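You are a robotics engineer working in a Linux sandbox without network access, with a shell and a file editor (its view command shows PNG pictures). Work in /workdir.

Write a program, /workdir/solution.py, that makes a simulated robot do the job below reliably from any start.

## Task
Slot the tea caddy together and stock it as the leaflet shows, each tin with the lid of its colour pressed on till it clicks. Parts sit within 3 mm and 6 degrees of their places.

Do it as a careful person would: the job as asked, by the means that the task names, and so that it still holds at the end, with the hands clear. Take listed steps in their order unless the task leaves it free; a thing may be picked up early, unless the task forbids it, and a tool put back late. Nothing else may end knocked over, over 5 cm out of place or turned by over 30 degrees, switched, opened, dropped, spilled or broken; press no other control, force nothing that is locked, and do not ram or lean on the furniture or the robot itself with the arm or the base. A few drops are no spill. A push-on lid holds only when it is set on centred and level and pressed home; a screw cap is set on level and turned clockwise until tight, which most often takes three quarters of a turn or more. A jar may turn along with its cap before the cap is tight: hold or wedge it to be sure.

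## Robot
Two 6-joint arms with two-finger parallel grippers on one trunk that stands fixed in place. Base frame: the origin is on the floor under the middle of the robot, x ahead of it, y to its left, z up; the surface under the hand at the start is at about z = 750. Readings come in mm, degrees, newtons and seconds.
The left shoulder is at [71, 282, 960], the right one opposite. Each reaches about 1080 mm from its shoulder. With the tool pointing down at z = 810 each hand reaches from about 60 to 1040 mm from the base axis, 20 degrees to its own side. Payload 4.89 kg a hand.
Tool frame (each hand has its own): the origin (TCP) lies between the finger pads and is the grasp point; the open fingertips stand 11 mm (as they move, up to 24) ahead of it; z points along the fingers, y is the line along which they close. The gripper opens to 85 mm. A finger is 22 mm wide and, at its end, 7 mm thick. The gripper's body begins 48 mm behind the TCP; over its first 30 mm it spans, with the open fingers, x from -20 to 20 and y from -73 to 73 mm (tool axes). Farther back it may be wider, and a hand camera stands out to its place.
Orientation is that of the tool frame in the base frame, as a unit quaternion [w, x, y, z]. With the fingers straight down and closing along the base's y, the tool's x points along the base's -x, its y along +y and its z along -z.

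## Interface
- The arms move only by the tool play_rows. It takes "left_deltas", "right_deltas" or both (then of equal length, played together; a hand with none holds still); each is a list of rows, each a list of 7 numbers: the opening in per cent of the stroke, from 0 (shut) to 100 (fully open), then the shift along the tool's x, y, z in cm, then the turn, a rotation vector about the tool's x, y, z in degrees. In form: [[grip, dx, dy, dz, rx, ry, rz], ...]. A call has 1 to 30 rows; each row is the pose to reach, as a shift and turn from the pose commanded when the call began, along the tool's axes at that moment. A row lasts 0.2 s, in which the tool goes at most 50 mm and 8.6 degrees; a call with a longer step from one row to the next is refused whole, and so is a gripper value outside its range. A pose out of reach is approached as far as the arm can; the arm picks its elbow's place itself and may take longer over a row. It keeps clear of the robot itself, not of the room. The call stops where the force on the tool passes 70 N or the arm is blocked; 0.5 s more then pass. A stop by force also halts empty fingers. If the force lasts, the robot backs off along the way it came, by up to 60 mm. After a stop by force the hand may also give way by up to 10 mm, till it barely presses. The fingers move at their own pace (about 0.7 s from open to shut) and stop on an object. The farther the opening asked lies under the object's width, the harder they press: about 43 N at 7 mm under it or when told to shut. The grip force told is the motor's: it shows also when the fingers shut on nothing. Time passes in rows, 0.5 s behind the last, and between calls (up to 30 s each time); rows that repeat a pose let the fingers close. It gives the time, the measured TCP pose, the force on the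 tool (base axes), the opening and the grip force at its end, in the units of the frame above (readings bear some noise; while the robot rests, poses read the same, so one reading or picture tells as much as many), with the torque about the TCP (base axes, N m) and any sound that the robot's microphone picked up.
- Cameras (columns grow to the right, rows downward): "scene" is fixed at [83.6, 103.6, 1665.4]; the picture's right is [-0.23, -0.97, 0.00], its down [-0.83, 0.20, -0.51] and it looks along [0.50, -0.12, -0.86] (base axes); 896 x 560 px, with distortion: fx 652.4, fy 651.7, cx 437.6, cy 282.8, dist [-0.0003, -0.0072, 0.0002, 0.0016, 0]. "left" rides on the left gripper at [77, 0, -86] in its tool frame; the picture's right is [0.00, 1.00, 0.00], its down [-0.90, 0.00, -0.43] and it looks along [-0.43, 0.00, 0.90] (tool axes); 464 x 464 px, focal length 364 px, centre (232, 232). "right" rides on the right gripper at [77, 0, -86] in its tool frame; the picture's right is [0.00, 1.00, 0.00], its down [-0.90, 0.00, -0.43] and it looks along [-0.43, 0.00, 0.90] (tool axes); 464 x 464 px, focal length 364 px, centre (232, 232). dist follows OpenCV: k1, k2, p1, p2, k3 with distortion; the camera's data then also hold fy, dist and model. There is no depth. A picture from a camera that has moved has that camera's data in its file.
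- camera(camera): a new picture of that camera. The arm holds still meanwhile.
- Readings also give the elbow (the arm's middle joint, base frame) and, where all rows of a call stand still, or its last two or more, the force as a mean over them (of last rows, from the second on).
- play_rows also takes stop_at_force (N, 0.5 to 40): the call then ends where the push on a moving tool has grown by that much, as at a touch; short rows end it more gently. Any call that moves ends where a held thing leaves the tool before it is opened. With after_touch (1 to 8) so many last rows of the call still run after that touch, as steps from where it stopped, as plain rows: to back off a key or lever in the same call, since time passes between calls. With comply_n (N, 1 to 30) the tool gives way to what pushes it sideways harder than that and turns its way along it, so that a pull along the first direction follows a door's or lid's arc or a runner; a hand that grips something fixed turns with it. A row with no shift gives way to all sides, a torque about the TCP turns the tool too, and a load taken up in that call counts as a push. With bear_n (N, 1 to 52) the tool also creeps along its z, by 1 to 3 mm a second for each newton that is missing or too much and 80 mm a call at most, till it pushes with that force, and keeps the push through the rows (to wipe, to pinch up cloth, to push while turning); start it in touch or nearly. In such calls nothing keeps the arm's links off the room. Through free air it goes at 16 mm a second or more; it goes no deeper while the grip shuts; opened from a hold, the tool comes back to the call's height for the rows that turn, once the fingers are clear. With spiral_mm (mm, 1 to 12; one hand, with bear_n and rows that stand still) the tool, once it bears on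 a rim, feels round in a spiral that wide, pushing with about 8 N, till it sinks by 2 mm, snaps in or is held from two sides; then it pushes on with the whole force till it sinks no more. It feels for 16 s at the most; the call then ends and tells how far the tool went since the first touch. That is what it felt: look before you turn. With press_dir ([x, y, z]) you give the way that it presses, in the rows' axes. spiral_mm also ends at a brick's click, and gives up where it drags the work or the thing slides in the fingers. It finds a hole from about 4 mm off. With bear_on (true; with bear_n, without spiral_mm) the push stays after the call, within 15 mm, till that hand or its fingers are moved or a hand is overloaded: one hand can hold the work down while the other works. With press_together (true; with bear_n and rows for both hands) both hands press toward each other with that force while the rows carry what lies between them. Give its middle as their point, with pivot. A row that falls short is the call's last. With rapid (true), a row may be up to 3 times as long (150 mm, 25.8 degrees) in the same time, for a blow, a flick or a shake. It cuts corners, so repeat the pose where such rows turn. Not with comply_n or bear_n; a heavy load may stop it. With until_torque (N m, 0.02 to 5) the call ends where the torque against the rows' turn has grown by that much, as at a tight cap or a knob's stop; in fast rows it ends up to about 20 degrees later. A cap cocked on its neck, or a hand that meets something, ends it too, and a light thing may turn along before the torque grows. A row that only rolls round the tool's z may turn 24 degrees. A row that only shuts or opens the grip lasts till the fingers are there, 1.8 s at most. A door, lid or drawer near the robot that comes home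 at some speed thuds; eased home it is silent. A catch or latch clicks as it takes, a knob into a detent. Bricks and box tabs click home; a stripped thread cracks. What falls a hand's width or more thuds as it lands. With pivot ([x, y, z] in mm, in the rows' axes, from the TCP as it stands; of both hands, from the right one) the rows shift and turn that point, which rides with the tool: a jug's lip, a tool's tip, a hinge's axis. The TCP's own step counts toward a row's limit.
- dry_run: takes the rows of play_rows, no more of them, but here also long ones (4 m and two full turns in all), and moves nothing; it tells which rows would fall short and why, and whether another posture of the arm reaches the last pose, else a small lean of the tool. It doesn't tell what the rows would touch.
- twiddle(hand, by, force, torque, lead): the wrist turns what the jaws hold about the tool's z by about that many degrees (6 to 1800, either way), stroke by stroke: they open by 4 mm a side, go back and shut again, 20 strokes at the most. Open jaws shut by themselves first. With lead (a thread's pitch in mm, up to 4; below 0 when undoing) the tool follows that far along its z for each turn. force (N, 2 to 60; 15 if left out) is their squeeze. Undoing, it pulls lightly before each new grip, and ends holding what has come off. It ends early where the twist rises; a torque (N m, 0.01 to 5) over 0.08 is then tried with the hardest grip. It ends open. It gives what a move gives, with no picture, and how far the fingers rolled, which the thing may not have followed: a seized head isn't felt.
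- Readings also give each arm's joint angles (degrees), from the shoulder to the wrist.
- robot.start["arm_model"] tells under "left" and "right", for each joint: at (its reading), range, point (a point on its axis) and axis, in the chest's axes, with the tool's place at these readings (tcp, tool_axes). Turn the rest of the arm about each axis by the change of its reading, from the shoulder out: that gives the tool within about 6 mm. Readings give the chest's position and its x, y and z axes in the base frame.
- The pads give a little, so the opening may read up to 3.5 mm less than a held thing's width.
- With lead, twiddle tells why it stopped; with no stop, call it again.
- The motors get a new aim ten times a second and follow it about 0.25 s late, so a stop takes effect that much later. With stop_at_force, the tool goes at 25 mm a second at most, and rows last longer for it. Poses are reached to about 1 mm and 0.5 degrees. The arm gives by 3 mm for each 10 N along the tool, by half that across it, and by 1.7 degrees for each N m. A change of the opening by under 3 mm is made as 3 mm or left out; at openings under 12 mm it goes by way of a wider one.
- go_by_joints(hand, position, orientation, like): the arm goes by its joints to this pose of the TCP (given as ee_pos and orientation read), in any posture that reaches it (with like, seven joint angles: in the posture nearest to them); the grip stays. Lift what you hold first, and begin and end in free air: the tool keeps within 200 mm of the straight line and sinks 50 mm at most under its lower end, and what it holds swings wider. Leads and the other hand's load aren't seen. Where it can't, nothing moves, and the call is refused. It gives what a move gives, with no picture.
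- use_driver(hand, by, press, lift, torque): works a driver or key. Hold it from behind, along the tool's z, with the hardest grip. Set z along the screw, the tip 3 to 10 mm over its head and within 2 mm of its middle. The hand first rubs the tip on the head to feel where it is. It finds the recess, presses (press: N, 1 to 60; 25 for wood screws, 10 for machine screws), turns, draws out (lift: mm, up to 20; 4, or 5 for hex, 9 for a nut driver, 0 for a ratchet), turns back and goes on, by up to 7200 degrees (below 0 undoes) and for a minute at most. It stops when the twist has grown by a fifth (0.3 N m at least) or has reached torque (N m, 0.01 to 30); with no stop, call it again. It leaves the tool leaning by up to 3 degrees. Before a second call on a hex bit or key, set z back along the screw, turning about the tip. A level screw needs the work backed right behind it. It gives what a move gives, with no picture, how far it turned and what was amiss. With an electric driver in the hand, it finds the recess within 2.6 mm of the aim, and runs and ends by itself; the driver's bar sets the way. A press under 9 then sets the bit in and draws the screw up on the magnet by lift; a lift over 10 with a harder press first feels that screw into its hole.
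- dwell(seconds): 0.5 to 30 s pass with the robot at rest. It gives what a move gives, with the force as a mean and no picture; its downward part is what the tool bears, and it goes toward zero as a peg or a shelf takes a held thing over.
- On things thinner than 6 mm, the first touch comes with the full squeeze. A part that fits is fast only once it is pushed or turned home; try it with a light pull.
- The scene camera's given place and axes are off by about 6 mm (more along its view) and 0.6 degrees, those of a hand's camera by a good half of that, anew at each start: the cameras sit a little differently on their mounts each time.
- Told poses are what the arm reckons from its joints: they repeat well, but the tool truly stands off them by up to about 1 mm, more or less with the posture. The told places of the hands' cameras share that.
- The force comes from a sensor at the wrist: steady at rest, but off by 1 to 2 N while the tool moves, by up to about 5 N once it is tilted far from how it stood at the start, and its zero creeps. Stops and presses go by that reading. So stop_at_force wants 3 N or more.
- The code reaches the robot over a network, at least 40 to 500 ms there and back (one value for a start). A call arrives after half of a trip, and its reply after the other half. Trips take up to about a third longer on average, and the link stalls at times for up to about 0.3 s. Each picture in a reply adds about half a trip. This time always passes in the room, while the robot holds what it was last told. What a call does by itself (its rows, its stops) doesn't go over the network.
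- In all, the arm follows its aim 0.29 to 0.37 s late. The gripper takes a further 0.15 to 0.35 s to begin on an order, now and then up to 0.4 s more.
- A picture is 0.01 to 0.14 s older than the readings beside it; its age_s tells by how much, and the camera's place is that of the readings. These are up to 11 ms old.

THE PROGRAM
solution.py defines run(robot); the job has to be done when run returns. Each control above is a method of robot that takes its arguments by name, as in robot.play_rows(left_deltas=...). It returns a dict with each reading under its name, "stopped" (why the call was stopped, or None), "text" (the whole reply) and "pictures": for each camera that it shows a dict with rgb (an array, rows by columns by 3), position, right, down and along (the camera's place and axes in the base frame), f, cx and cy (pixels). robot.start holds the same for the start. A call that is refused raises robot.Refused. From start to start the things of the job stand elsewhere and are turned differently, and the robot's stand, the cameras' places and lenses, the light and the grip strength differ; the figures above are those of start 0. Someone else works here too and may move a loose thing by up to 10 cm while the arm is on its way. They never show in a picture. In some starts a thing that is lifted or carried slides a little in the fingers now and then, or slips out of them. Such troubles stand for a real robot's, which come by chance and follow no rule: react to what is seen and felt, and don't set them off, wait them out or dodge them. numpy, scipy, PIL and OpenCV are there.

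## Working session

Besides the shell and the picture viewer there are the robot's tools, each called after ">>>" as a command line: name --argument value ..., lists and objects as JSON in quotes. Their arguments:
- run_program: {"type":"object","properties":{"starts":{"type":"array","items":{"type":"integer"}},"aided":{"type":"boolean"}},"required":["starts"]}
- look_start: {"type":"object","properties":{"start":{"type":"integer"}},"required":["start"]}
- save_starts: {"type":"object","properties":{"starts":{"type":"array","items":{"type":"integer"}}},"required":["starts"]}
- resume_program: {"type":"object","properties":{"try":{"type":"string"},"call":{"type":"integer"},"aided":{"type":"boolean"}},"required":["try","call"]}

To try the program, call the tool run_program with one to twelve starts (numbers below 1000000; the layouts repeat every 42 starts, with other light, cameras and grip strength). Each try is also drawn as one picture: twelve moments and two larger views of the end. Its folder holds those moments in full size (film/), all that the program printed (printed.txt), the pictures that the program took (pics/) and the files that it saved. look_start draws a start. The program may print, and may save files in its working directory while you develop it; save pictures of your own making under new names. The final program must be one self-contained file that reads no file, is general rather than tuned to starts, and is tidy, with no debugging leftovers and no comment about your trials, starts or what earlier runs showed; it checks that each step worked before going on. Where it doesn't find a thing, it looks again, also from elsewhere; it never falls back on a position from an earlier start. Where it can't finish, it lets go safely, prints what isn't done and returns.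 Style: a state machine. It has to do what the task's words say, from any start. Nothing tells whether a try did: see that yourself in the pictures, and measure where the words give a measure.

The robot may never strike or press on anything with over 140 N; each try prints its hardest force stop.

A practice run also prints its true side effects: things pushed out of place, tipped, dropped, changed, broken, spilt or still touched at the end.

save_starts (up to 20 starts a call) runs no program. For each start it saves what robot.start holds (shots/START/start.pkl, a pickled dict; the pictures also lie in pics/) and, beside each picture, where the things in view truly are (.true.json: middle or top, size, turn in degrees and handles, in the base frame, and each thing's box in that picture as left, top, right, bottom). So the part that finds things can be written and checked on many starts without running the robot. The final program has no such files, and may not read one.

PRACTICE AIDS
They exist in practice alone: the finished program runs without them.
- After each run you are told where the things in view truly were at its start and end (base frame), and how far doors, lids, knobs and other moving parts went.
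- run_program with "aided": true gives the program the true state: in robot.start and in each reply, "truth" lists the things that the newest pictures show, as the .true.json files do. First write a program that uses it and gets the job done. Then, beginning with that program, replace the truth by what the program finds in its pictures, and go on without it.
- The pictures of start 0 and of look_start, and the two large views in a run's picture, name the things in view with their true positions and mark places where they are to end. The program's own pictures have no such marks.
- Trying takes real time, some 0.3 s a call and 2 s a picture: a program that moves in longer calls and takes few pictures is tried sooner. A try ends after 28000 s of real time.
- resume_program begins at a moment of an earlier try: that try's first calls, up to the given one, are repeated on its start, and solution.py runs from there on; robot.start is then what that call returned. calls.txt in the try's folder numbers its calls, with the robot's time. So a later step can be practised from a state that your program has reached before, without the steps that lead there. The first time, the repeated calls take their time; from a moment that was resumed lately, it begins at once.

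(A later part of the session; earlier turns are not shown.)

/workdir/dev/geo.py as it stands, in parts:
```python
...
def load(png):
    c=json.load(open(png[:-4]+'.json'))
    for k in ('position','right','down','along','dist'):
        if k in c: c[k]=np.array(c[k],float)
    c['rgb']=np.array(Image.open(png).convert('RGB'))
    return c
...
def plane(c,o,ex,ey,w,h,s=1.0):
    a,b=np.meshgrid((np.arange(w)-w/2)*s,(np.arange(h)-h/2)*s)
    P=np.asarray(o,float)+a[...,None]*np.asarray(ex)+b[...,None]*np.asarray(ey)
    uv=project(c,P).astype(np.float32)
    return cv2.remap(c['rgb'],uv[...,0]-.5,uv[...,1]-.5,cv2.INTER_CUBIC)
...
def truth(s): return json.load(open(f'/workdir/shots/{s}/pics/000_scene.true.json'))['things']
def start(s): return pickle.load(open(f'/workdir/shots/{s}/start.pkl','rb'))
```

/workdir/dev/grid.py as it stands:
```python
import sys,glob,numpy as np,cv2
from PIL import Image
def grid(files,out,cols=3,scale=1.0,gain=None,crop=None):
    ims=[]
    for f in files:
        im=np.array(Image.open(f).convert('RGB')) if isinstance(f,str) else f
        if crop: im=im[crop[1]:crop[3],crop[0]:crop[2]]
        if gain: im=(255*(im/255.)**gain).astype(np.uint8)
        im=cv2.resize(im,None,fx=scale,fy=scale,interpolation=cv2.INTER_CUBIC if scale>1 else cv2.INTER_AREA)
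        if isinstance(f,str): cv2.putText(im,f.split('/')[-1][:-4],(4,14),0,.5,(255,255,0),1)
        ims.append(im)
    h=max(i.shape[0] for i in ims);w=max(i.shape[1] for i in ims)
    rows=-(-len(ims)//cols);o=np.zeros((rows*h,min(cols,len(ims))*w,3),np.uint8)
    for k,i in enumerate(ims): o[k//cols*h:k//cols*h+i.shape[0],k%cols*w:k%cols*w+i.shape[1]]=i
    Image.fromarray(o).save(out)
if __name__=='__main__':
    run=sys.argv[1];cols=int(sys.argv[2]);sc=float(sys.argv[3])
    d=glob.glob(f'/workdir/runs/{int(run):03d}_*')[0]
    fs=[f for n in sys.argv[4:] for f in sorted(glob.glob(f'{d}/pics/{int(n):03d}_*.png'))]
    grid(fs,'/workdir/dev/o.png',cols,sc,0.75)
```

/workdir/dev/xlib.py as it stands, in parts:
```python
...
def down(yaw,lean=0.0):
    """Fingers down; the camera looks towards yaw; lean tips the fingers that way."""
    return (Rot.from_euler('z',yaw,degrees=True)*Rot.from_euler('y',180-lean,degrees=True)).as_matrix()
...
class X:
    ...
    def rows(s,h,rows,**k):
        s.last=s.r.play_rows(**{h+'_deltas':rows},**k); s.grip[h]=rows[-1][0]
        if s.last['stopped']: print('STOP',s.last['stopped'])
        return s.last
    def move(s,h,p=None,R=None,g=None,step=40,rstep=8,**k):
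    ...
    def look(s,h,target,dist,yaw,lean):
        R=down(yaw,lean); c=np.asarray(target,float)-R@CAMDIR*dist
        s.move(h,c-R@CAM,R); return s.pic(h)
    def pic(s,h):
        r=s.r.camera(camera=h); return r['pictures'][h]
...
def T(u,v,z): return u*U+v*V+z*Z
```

View /workdir/dev/o.png

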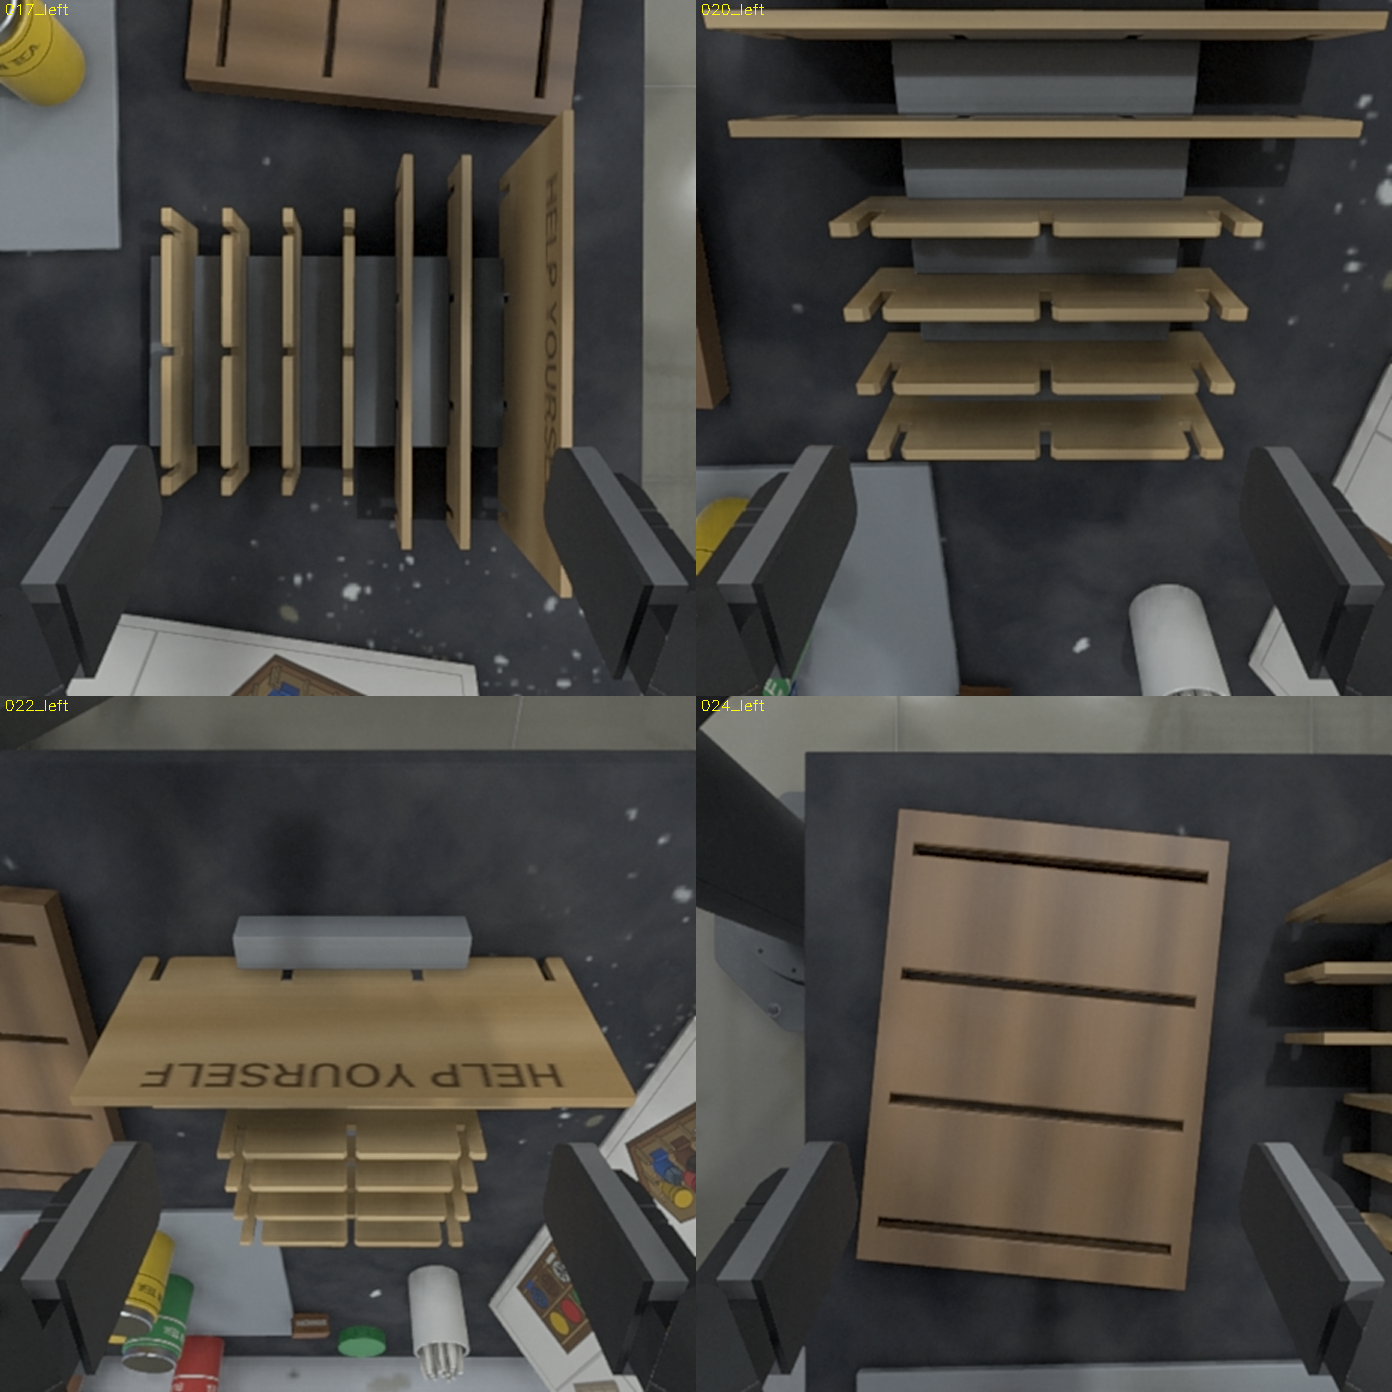

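```bash
cd /workdir; cat > dev/e2.py <<'E'
def run(robot):
    x=X(robot)
    x.move('left',T(100,650,1100),down(0,0))
    w=np.array([572,-199,755.])
    x.look('right',w,160,0,-25)
    x.look('right',w,170,45,20)
    x.move('right',w+[0,0,150])
    x.look('right',w,170,90,20)
    x.move('right',w+[0,0,150])
    x.look('right',w,170,0,25)
    x.move('right',w+[0,0,200],down(0))
    b=np.array([767,-131,766.])
    x.look('right',b,230,0,-25)
    b=np.array([870,-28,764.])
    x.move('right',b+[0,0,200],down(0))
    x.look('right',b,170,0,-25)
    x.look('right',b,180,27,15)
    x.move('right',b+[0,0,200],down(0))
    x.look('right',[653,-11,800],220,-45,20)
    x.move('right',[653,-11,1000],down(0))
    x.look('right',[700,-100,800],400,0,-25)
E
cat dev/xlib.py dev/e2.py > solution.py
```

```text
(no output)
```

>>> run_program --starts '[0]'

```text
start 0: the program ran to its end; ended at 30 s after 25 calls; force stops 0; side effects: none; picture: runs/005_start0/film.png
truly, at the start (base frame, mm): caddy base middle [447.0, 103.0, 760.0], turned -50.0 degrees; short wall middle [643.0, 262.0, 785.0], turned 45.0 degrees; short wall middle [668.0, 238.0, 785.0], turned 45.0 degrees; short wall middle [692.0, 214.0, 785.0], turned 45.0 degrees; short wall middle [716.0, 189.0, 785.0], turned 45.0 degrees; long wall middle [619.0, 286.0, 780.0], turned 45.0 degrees; long wall middle [595.0, 310.0, 780.0], turned 45.0 degrees; tall wall middle [571.0, 334.0, 810.0], turned 45.0 degrees; green tea tin middle [714.0, -70.0, 793.0], turned -44.0 degrees; red tea tin middle [828.0, -173.0, 790.0], turned -58.0 degrees; yellow tea tin middle [653.0, -11.0, 793.0], turned -44.0 degrees; white pot middle [901.0, 123.0, 794.0], turned 40.0 degrees; white name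 clip middle [572.0, -199.0, 755.0], turned -84.0 degrees; brown pot middle [725.0, -303.0, 794.0], turned -48.0 degrees; brown name clip middle [870.0, -28.0, 764.0], turned 27.0 degrees; blue pot middle [649.0, -141.0, 800.0], turned 117.0 degrees
truly, at the end (base frame, mm): caddy base middle [447.0, 103.0, 760.0], turned -50.0 degrees; short wall middle [643.0, 262.0, 785.0], turned 45.0 degrees; short wall middle [668.0, 238.0, 785.0], turned 45.0 degrees; short wall middle [692.0, 214.0, 785.0], turned 45.0 degrees; short wall middle [716.0, 189.0, 785.0], turned 45.0 degrees; long wall middle [619.0, 286.0, 780.0], turned 45.0 degrees; long wall middle [595.0, 310.0, 780.0], turned 45.0 degrees; tall wall middle [571.0, 334.0, 810.0], turned 45.0 degrees; green tea tin middle [714.0, -70.0, 793.0], turned -44.0 degrees; red tea tin middle [828.0, -173.0, 790.0], turned -58.0 degrees; yellow tea tin middle [653.0, -11.0, 793.0], turned -44.0 degrees; white pot middle [901.0, 123.0, 794.0], turned 40.0 degrees; white name clip middle [572.0, -199.0, 755.0], turned -84.0 degrees; brown pot middle [725.0, -303.0, 794.0], turned -48.0 degrees; brown name clip middle [870.0, -28.0, 764.0], turned 27.0 degrees; blue pot middle [649.0, -141.0, 800.0], turned 117.0 degrees
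left move [ 530.3  388.9 1100. ] err [-0.2  0.2 -0.8] 0.26 F [-0.3, 0.1, -0.1] open 85.1 t 1.3 []
right move [ 603.9 -199.   804.5] err [-0.1  0.2 -0.1] 0.4 F [-0.8, 0.3, -0.1] open 85.1 t 3.3 []
right move [ 558.2 -212.8  819.6] err [ 0.2 -0.7  0.2] 0.31 F [0.8, 0.7, 0.2] open 85.1 t 5.8 []
right move [ 572. -199.  905.] err [-0.7  0.1 -0.1] 0.19 F [0.1, 0.3, 0.4] open 85.1 t 7.4 []
right move [ 572.  -218.6  819.6] err [0.3 0.2 0.3] 0.28 F [0.2, 0.2, 0.5] open 85.1 t 9.4 []
right move [ 572. -199.  905.] err [ 0.   0.  -0.3] 0.2 F [0.1, 0.0, -0.3] open 85.1 t 10.9 []
right move [ 546.9 -199.   817.6] err [ 0.2 -0.1  0.4] 0.24 F [0.1, 0.1, 0.6] open 85.1 t 14.1 []
right move [ 572. -199.  955.] err [ 0.3 -0.6 -0.3] 0.28 F [-0.2, 0.1, -0.6] open 85.1 t 15.8 []
STOP stopped in row 6 (right hand): the arm was blocked; the commanded pose is now the measured one
right move [ 798.3 -131.   885.5] err [-95.7 -25.2  29.9] 10.65 F [-0.4, 0.2, 0.2] open 85.1 t 17.6 []
STOP stopped in row 2 (right hand): the arm was blocked; the commanded pose is now the measured one
right move [870. -28. 964.] err [-163.7 -124.3  -46.8] 14.26 F [-0.7, -0.3, -0.2] open 85.1 t 18.8 []
STOP stopped in row 2 (right hand): the arm was blocked; the commanded pose is now the measured one
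right move [901.8 -28.  823.5] err [-192.7 -120.1   93. ] 10.76 F [-0.3, -0.1, -0.2] open 85.1 t 19.8 []
right move [851.9 -37.2 837.7] err [ 0.6 -0.7 -1. ] 0.34 F [0.0, 0.1, 1.1] open 85.1 t 21.7 []
right move [870. -28. 964.] err [-1.9 -1.2 -7.7] 1.82 F [-0.1, -0.2, 0.2] open 85.1 t 23.6 []
right move [613.9  28.1 899.6] err [-1.1 -0.9  1.6] 0.23 F [0.3, 0.2, 0.8] open 85.1 t 26.0 []
right move [ 653.  -11. 1000.] err [-0.3  0.8 -0.1] 0.34 F [-0.5, 0.5, -0.4] open 85.1 t 28.3 []
STOP stopped in row 4 (right hand): the arm was blocked; the commanded pose is now the measured one
right move [ 729.7 -100.  1089.5] err [-3.5 12.4 -5.5] 3.8 F [-0.6, 0.1, -0.8] open 85.1 t 30.1 []
```

```bash
cd /workdir; ls runs/005_start0/film runs/005_start0/pics | tr '\n' ' '; python3 - <<'E'
import sys,glob; sys.path.insert(0,'dev')
from grid import *
f=sorted(glob.glob('runs/005_start0/film/*'))
print(Image.open(f[0]).size)
grid(f[6:10],'dev/o2.png',2,.7,.75)
f=sorted(glob.glob('runs/005_start0/pics/*right.png'))[1:]
print(f)
grid([f[i] for i in (0,1,2,3,6,7)],'dev/o.png',3,1.5,.75,crop=(72,72,392,392))
E
```

```text
runs/005_start0/film: 00_0s.png 01_6s.png 02_6s.png 03_11s.png 04_11s.png 05_18s.png 06_18s.png 07_24s.png 08_24s.png 09_30s.png 10_30s.png 11_30s.png  runs/005_start0/pics: 000_left.json 000_left.png 000_right.json 000_right.png 000_scene.json 000_scene.png 003_right.json 003_right.png 006_right.json 006_right.png 009_right.json 009_right.png 013_right.json 013_right.png 017_right.json 017_right.png 020_right.json 020_right.png 022_right.json 022_right.png 026_right.json 026_right.png 030_right.json 030_right.png (640, 400)
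['runs/005_start0/pics/003_right.png', 'runs/005_start0/pics/006_right.png', 'runs/005_start0/pics/009_right.png', 'runs/005_start0/pics/013_right.png', 'runs/005_start0/pics/017_right.png', 'runs/005_start0/pics/020_right.png', 'runs/005_start0/pics/022_right.png', 'runs/005_start0/pics/026_right.png', 'runs/005_start0/pics/030_right.png']
```

View /workdir/dev/o2.png

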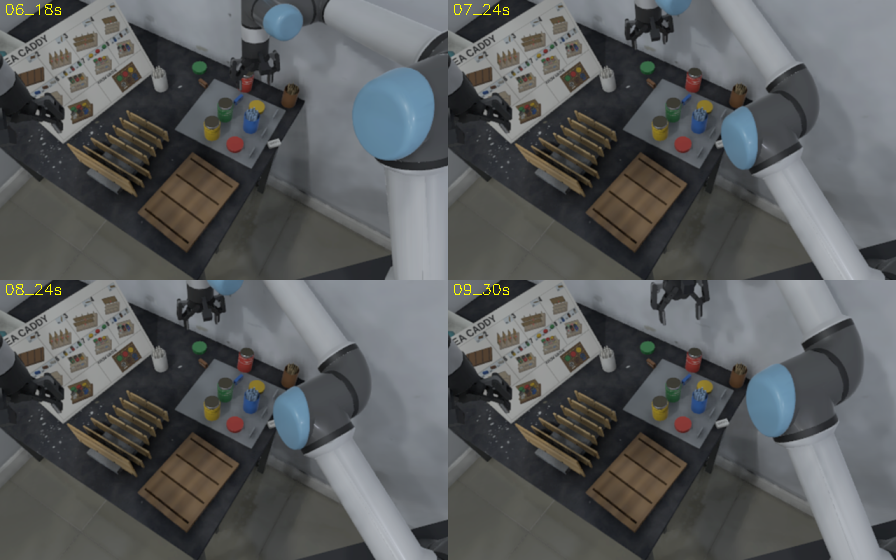

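View /workdir/dev/o.png

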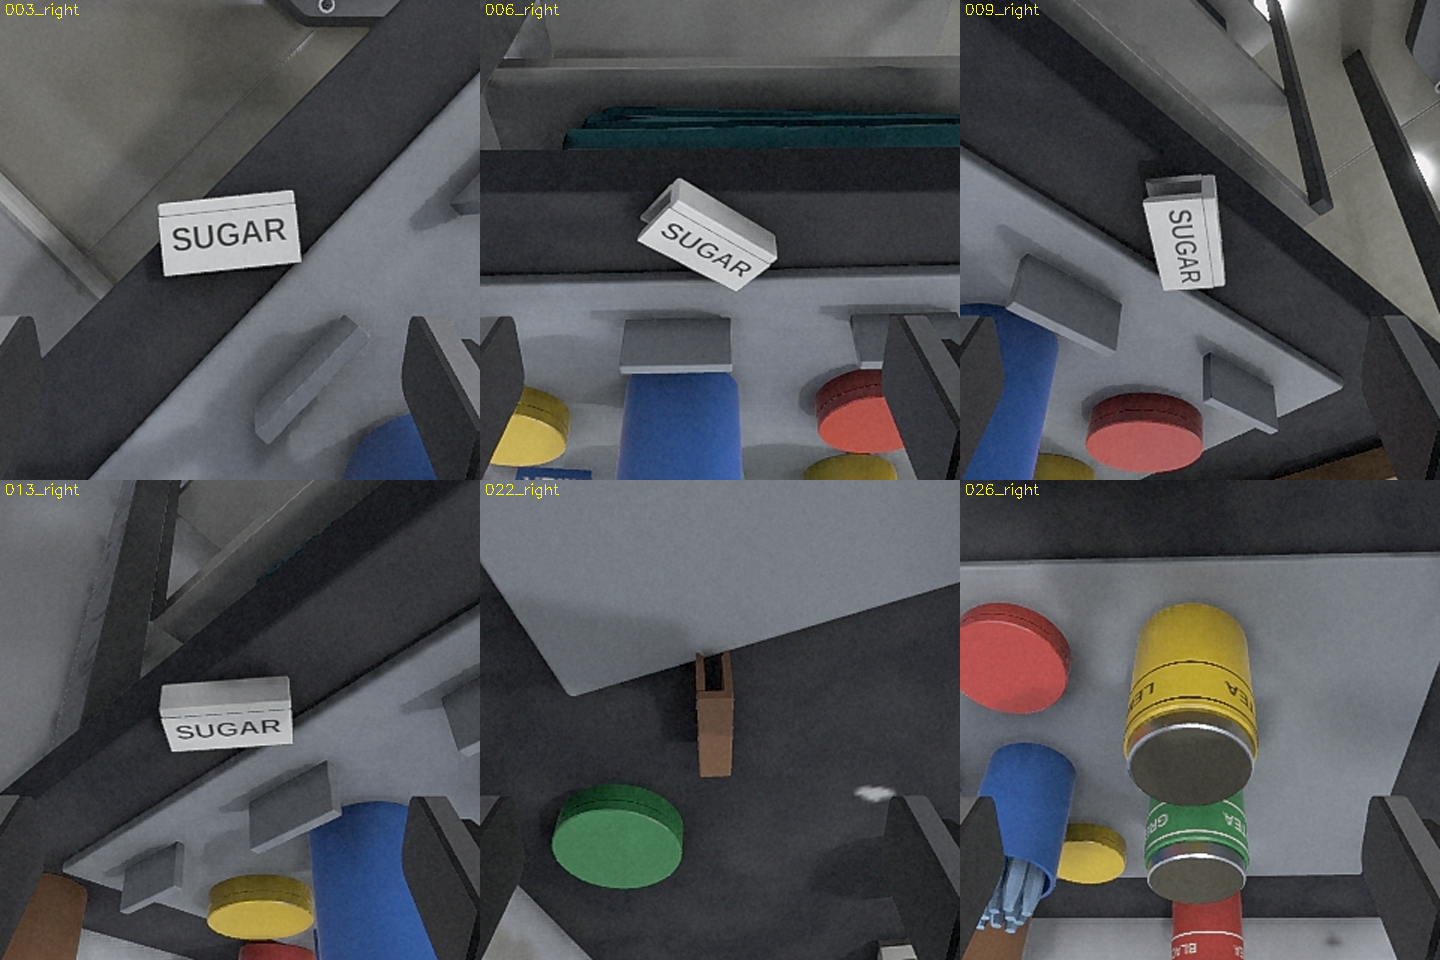

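```bash
cd /workdir/dev; cat > kin0.py <<'E'
import numpy as np
def wrist(hand,p,R):
    s=1 if hand=='left' else -1
    b=np.array([60,420*s,960.]);W=np.asarray(p)-242*R[:,2]-b
    r=np.hypot(*W[:2]);th=np.arctan2(W[1],W[0])+s*np.arcsin(134/r)
    er=np.array([np.cos(th),np.sin(th),0]);n=np.array([-er[1],er[0],0])
    a=np.cross(R[:,2],n);a/=np.linalg.norm(a)
    w2=W-100*a;w1=w2+s*127*n
    return b+w1,b+w2,b+W,np.degrees(th),np.hypot(w1@er,w1[2])
E
python3 - <<'E'
from kin0 import *;from xlib import *;from geo import *
for p,R in (([798.3-95.7,-156.2,915.4],down(0,-14.4)),([706.3,-152.3,917.2],down(0,-14.3)),([709.1,-148.1,916.5],down(0,-14.2)),([868.1,-29.2,956.3],down(0,1.8)),([726.2,-87.6,1084],down(0,-21.2)),([603.9,-199,804.5],down(0,-25))):
    w1,w2,W,th,r=wrist('right',p,R);print(np.round([w1@U,w2@U,W@U,np.dot(p,U),th,r]))
for s in range(32):
    d=start(s);print(s,d['chest position'],d['arm_model']['left']['point'][0],[ (k,d['pictures'][k]['f'],'dist' in d['pictures'][k]) for k in('left','right')],d['pictures']['scene'].get('model'),d['pictures']['left']['rgb'].shape) if s%6==0 else 0
print({(start(s)['pictures']['left']['f'],start(s)['pictures']['scene'].get('model')) for s in range(32)})
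from grid import grid
ims=[]
for s in (0,1,8,21,23,20):
    d=start(s);c=d['pictures']['scene']
    uu,vv=(U,V) if s!=20 else (np.array([1.,0,0]),np.array([0,1.,0]))
    g=[t for t in truth(s) if t['name']=='green tea tin'][0]['centre']
    ims.append(plane(c,np.array([g[0],g[1],750])-100*uu+150*vv,uu,-vv,450,450,2.2))
grid(ims,'o.png',3,1,.6)
E
```

```text
[699. 595. 650. 607.  10. 676.]
[699. 594. 649. 607.  11. 681.]
[699. 594. 648. 606.  11. 685.]
[695. 583. 629. 634.  17. 815.]
[699. 590. 637. 575.  14. 816.]
[686. 585. 640. 568.   8. 588.]
0 [0.1, -0.2, 959.9] [60.0, 420.0, 0.0] [('left', 364.5, False), ('right', 364.5, False)] radial (464, 464, 3)
6 [0.2, -0.0, 960.1] [60.0, 420.0, 0.0] [('left', 364.5, False), ('right', 364.5, False)] radial (464, 464, 3)
12 [0.1, 0.1, 960.0] [60.0, 420.0, 0.0] [('left', 364.5, False), ('right', 364.5, False)] radial (464, 464, 3)
18 [0.0, 0.1, 960.0] [60.0, 420.0, 0.0] [('left', 364.5, False), ('right', 364.5, False)] radial (464, 464, 3)
24 [0.0, -0.2, 959.9] [60.0, 420.0, 0.0] [('left', 364.5, False), ('right', 364.5, False)] radial (464, 464, 3)
30 [0.1, 0.1, 960.2] [60.0, 420.0, 0.0] [('left', 364.5, False), ('right', 364.5, False)] radial (464, 464, 3)
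{(364.5, 'radial')}
```

View /workdir/dev/o.png

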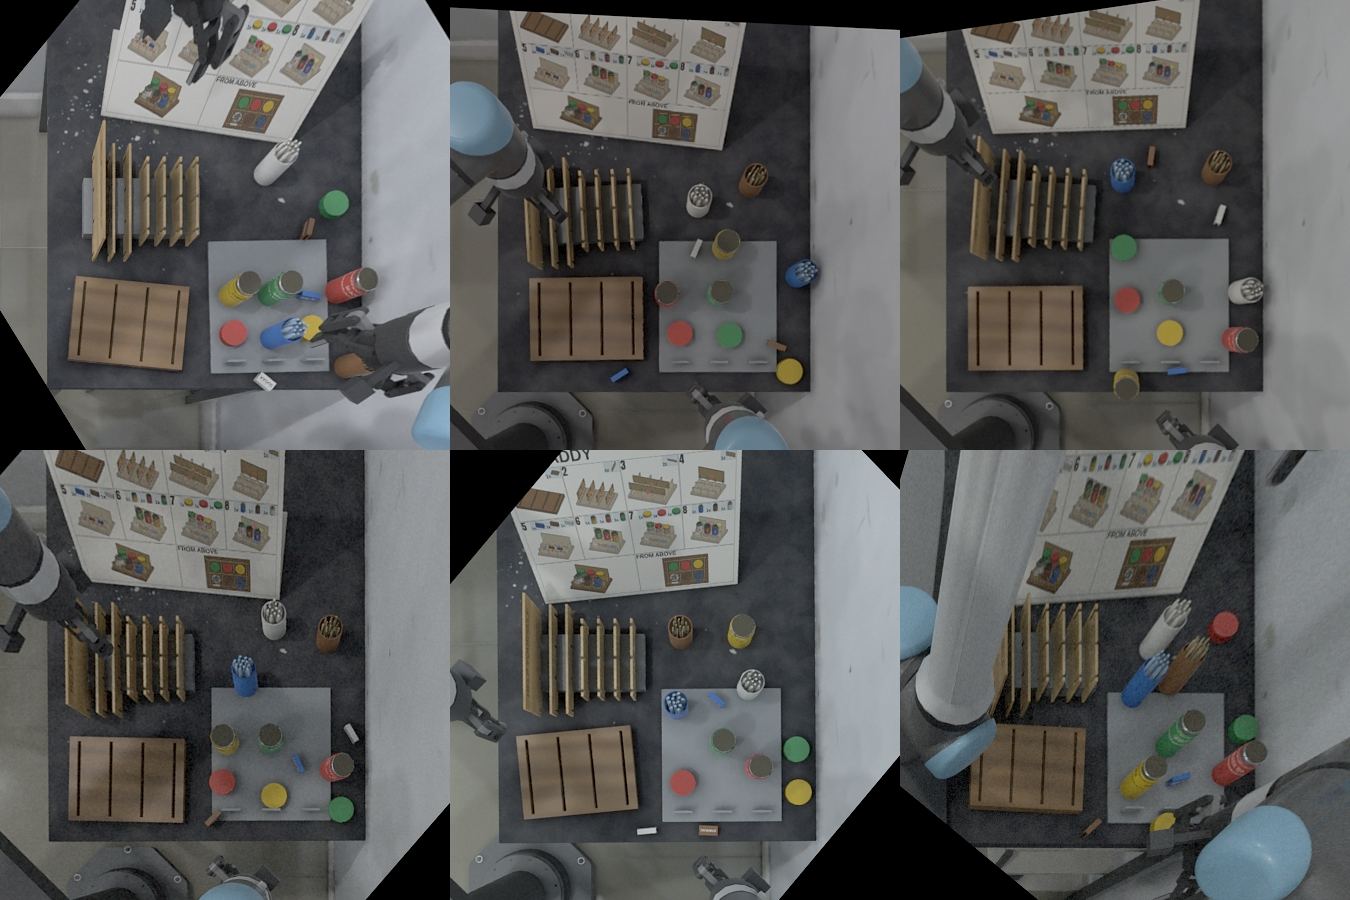

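```bash
cd /workdir
cat > dev/e3.py <<'E'
def run(robot):
    x=X(robot)
    x.move('right',T(450,100,1100),down(0,0))
    b=np.array([447,103,770.])
    x.move('left',b+[0,0,250],down(-45,0))
    for yaw,lean,d in ((-45,-25,300),(-45,10,300),(0,-10,300),(45,-25,300),(45,5,280),(-90,-10,300),(-135,-25,300),(-135,0,250)):
        x.look('left',b,d,yaw,lean)
    x.look('left',T(330,390,770),150,-50,-25)
    x.look('left',T(330,390,770),150,40,-25)
    x.look('left',T(330,320,770),150,40,-25)
    x.move('left',b+[0,0,200],down(45,0))
    x.look('left',T(370,640,800),170,-45,25)
    x.move('left',T(300,600,1000),down(35,15))
    x.look('left',T(375,900,870),230,35,15)
    for g in (60,40,25,12,0):
        x.move('left',g=g);x.rows('left',[[g/.85,0,0,0,0,0,0]]*2);print(x.last['left_opening']);x.pic('left')
    # the other hand's camera looks at this gripper
    p=T(300,330,1000)
    x.move('left',p,down(45),g=85)
    for g,yaw in ((85,45),(52,45),(20,45),(5,45),(5,135)):
        x.move('left',p,down(yaw),g=g);x.rows('left',[[min(100,g/.85),0,0,0,0,0,0]]*2);print(x.last['left_opening'])
        x.look('right',p+[0,0,60],300,45,64.5)
E
cat dev/xlib.py dev/e3.py > solution.py
```

```text
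(no output)
```

>>> run_program --starts '[0]'

```text
start 0: the program ran to its end; ended at 81 s after 66 calls; force stops 0; side effects: none; picture: runs/006_start0/film.png
truly, at the start (base frame, mm): caddy base middle [447.0, 103.0, 760.0], turned -50.0 degrees; short wall middle [643.0, 262.0, 785.0], turned 45.0 degrees; short wall middle [668.0, 238.0, 785.0], turned 45.0 degrees; short wall middle [692.0, 214.0, 785.0], turned 45.0 degrees; short wall middle [716.0, 189.0, 785.0], turned 45.0 degrees; long wall middle [619.0, 286.0, 780.0], turned 45.0 degrees; long wall middle [595.0, 310.0, 780.0], turned 45.0 degrees; tall wall middle [571.0, 334.0, 810.0], turned 45.0 degrees; green tea tin middle [714.0, -70.0, 793.0], turned -44.0 degrees; red tea tin middle [828.0, -173.0, 790.0], turned -58.0 degrees; yellow tea tin middle [653.0, -11.0, 793.0], turned -44.0 degrees; white pot middle [901.0, 123.0, 794.0], turned 40.0 degrees; white name clip middle [572.0, -199.0, 755.0], turned -84.0 degrees; brown pot middle [725.0, -303.0, 794.0], turned -48.0 degrees; brown name clip middle [870.0, -28.0, 764.0], turned 27.0 degrees; blue pot middle [649.0, -141.0, 800.0], turned 117.0 degrees
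truly, at the end (base frame, mm): caddy base middle [447.0, 103.0, 760.0], turned -50.0 degrees; short wall middle [643.0, 262.0, 785.0], turned 45.0 degrees; short wall middle [668.0, 238.0, 785.0], turned 45.0 degrees; short wall middle [692.0, 214.0, 785.0], turned 45.0 degrees; short wall middle [716.0, 189.0, 785.0], turned 45.0 degrees; long wall middle [619.0, 286.0, 780.0], turned 45.0 degrees; long wall middle [595.0, 310.0, 780.0], turned 45.0 degrees; tall wall middle [571.0, 334.0, 810.0], turned 45.0 degrees; green tea tin middle [714.0, -70.0, 793.0], turned -44.0 degrees; red tea tin middle [828.0, -173.0, 790.0], turned -58.0 degrees; yellow tea tin middle [653.0, -11.0, 793.0], turned -44.0 degrees; white pot middle [901.0, 123.0, 794.0], turned 40.0 degrees; white name clip middle [572.0, -199.0, 755.0], turned -84.0 degrees; brown pot middle [725.0, -303.0, 794.0], turned -48.0 degrees; brown name clip middle [870.0, -28.0, 764.0], turned 27.0 degrees; blue pot middle [649.0, -141.0, 800.0], turned 117.0 degrees
[ 0.4 -0.2 -0.1] 0.37 F [-0.4, 0.4, -0.5] open 85.1 t 18.2 []
left move [425.3  81.3 959.5] err [ 0.1 -0.   0.2] 0.34 F [0.0, 0.6, -1.5] open 85.1 t 20.4 []
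left move [468.8 124.8 909.6] err [-0.3 -0.5 -0.3] 0.33 F [-0.3, 0.0, -0.3] open 85.1 t 22.1 []
left move [529.7  17.9 809.5] err [-0.4  0.8 -1. ] 0.53 F [0.0, 0.4, 0.2] open 85.1 t 25.3 []
left move [533.7  63.  809.5] err [0.4 0.3 0.4] 0.67 F [-1.2, -1.3, 1.7] open 85.1 t 28.6 []
left move [484.2  13.5 809.5] err [-0.2 -0.2 -0.8] 0.36 F [-0.8, -0.1, 1.3] open 85.1 t 30.0 []
left move [447. 103. 970.] err [-0.7  0.   0.8] 0.36 F [0.2, 0.2, -0.1] open 85.1 t 32.0 []
left move [696.4 208.7 862.6] err [0.5 1.  0.6] 0.26 F [-1.7, -1.1, 0.4] open 85.1 t 35.2 []
left move [ 636.4  212.1 1000. ] err [ 0.  -0.8 -0.5] 0.38 F [0.1, 0.6, -1.3] open 85.1 t 38.5 []
left move [858.3 340.9 981.7] err [ 0.9 -1.1  1.1] 0.17 F [-0.8, 0.3, -0.4] open 85.1 t 40.6 []
left move [859.2 339.8 982.8] err [-0.3  0.2 -0.2] 0.11 F [-0.4, 0.5, -0.4] open 60.5 t 42.4 []
60.5
left move [858.9 340.1 982.6] err [0.  0.  0.1] 0.0 F [-0.5, 0.5, -0.5] open 40.5 t 45.1 []
40.5
left move [858.9 340.1 982.7] err [ 0.  -0.1  0. ] 0.0 F [-0.4, 0.5, -0.5] open 25.3 t 47.8 []
25.3
left move [858.9 340.1 982.7] err [ 0.  -0.1  0. ] 0.0 F [-0.8, 0.5, -0.3] open 12.4 t 50.5 []
12.4
left move [858.9 340.  982.7] err [0. 0. 0.] 0.0 F [-0.7, 0.3, -0.4] open 0.0 t 53.3 []
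0.0
left move [ 445.5   21.2 1000. ] err [-0.7  0.7 -1. ] 0.18 F [-1.4, 0.4, 0.0] open 85.1 t 58.3 []
left move [ 445.5   21.2 1000. ] err [ 0.2 -0.  -0.1] 0.14 F [-0.7, -0.1, 0.1] open 85.1 t 59.4 []
85.1
right move [ 311.7 -112.6 1092.3] err [-0.1 -0.1  0.9] 0.15 F [0.4, 0.7, 0.8] open 85.1 t 63.3 []
left move [ 445.5   21.2 1000. ] err [ 0.1 -0.3 -0.1] 0.14 F [-0.9, 0.7, 0.7] open 52.0 t 65.1 []
52.0
right move [ 311.7 -112.6 1092.3] err [ 0.  -0.6  0. ] 0.19 F [0.5, 0.7, 0.8] open 85.1 t 67.3 []
left move [ 445.5   21.2 1000. ] err [0.4 0.3 0.1] 0.59 F [-0.5, 0.3, 0.7] open 20.0 t 69.0 []
20.0
right move [ 311.7 -112.6 1092.3] err [ 0.4  0.5 -0.3] 0.35 F [0.6, 0.7, 0.8] open 85.1 t 71.2 []
left move [ 445.5   21.2 1000. ] err [-1.  -0.1 -0.1] 0.42 F [-0.4, -0.5, 0.2] open 3.9 t 73.0 []
3.9
right move [ 311.7 -112.6 1092.3] err [-0.7  0.9 -0.1] 0.25 F [0.3, 0.4, 0.6] open 85.1 t 75.1 []
left move [ 445.5   21.2 1000. ] err [0.  0.5 0.6] 0.14 F [-0.7, 0.0, 0.6] open 3.9 t 78.4 []
3.9
right move [ 311.7 -112.6 1092.3] err [ 0.1 -0.4  0. ] 0.18 F [0.6, 1.0, 0.7] open 85.1 t 80.5 []
```

```bash
cd /workdir; python3 - <<'E'
import sys,glob; sys.path.insert(0,'dev')
from grid import *
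f=sorted(glob.glob('runs/006_start0/pics/*left.png'))[1:]
r=sorted(glob.glob('runs/006_start0/pics/*right.png'))[1:]
print([x[-12:-9] for x in f],[x[-13:-10] for x in r])
grid([f[8],f[10],f[11],f[12],f[14],f[17]],'dev/o.png',3,1.1,.75)
grid([r[0],r[1],r[2],r[4]],'dev/o2.png',4,1.2,.55,crop=(82,82,382,382))
E
```

```text
['005', '007', '009', '012', '014', '017', '019', '021', '024', '026', '028', '032', '036', '040', '043', '047', '050', '054'] ['060', '065', '069', '074', '079']
```

View /workdir/dev/o.png

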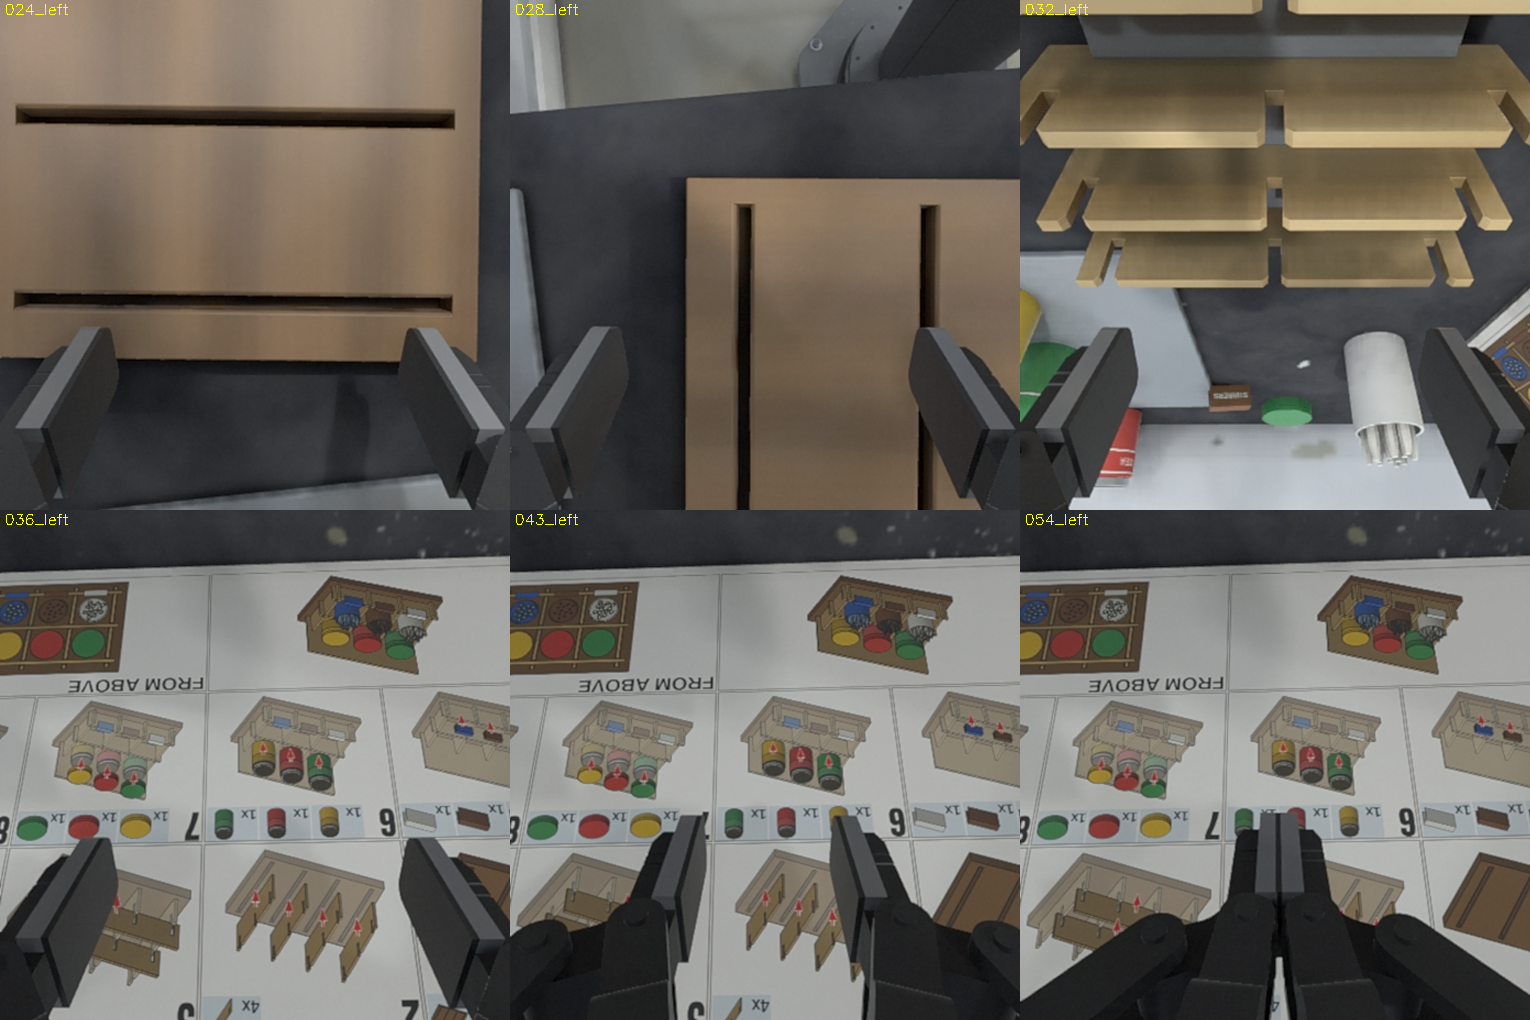

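View /workdir/dev/o2.png

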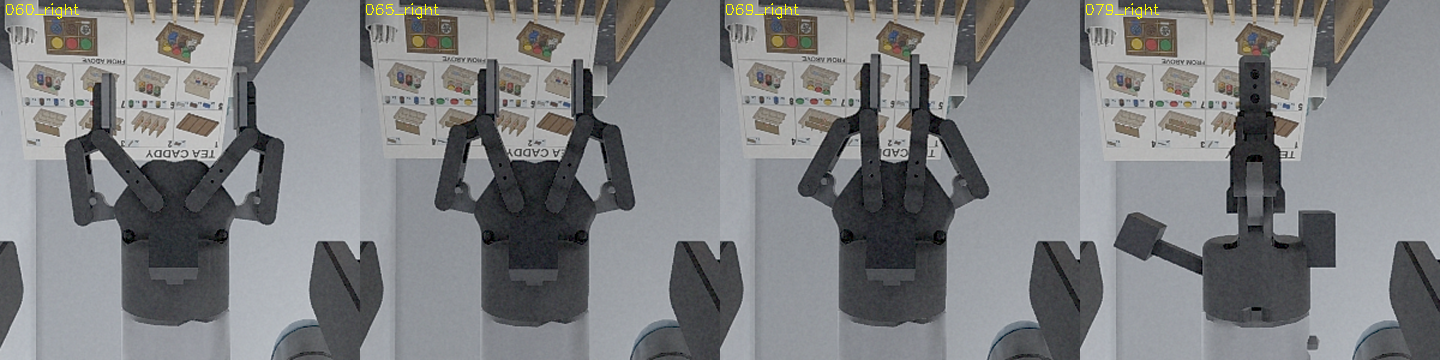

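```bash
cd /workdir/dev; python3 - <<'E'
from geo import *;from xlib import *;from grid import grid
p=T(300,330,1000);ims=[]
for n,yaw,ax in (('060',45,1),('065',45,1),('074',45,1),('079',135,0)):
    c=load(f'../runs/006_start0/pics/{n}_right.png');R=down(yaw)
    im=plane(c,p-R[:,2]*60,R[:,ax],R[:,2],480,440,.5)
    im=(255*(im/255)**.5).astype(np.uint8)
    for k in range(-120,121,20):
        cv2.line(im,(240+2*k,0),(240+2*k,440),(255,0,0) if k==0 else (0,200,200),1);cv2.putText(im,str(k),(228+2*k,435),0,.35,(255,255,0))
    for k in range(-160,41,20):
        y=220+2*(k+60);cv2.line(im,(0,y),(480,y),(255,0,0) if k==0 else (0,200,200),1);cv2.putText(im,str(k),(0,y),0,.35,(255,255,0))
    ims.append(im)
grid(ims,'o.png',2,1.3)
E
```

```text
(no output)
```

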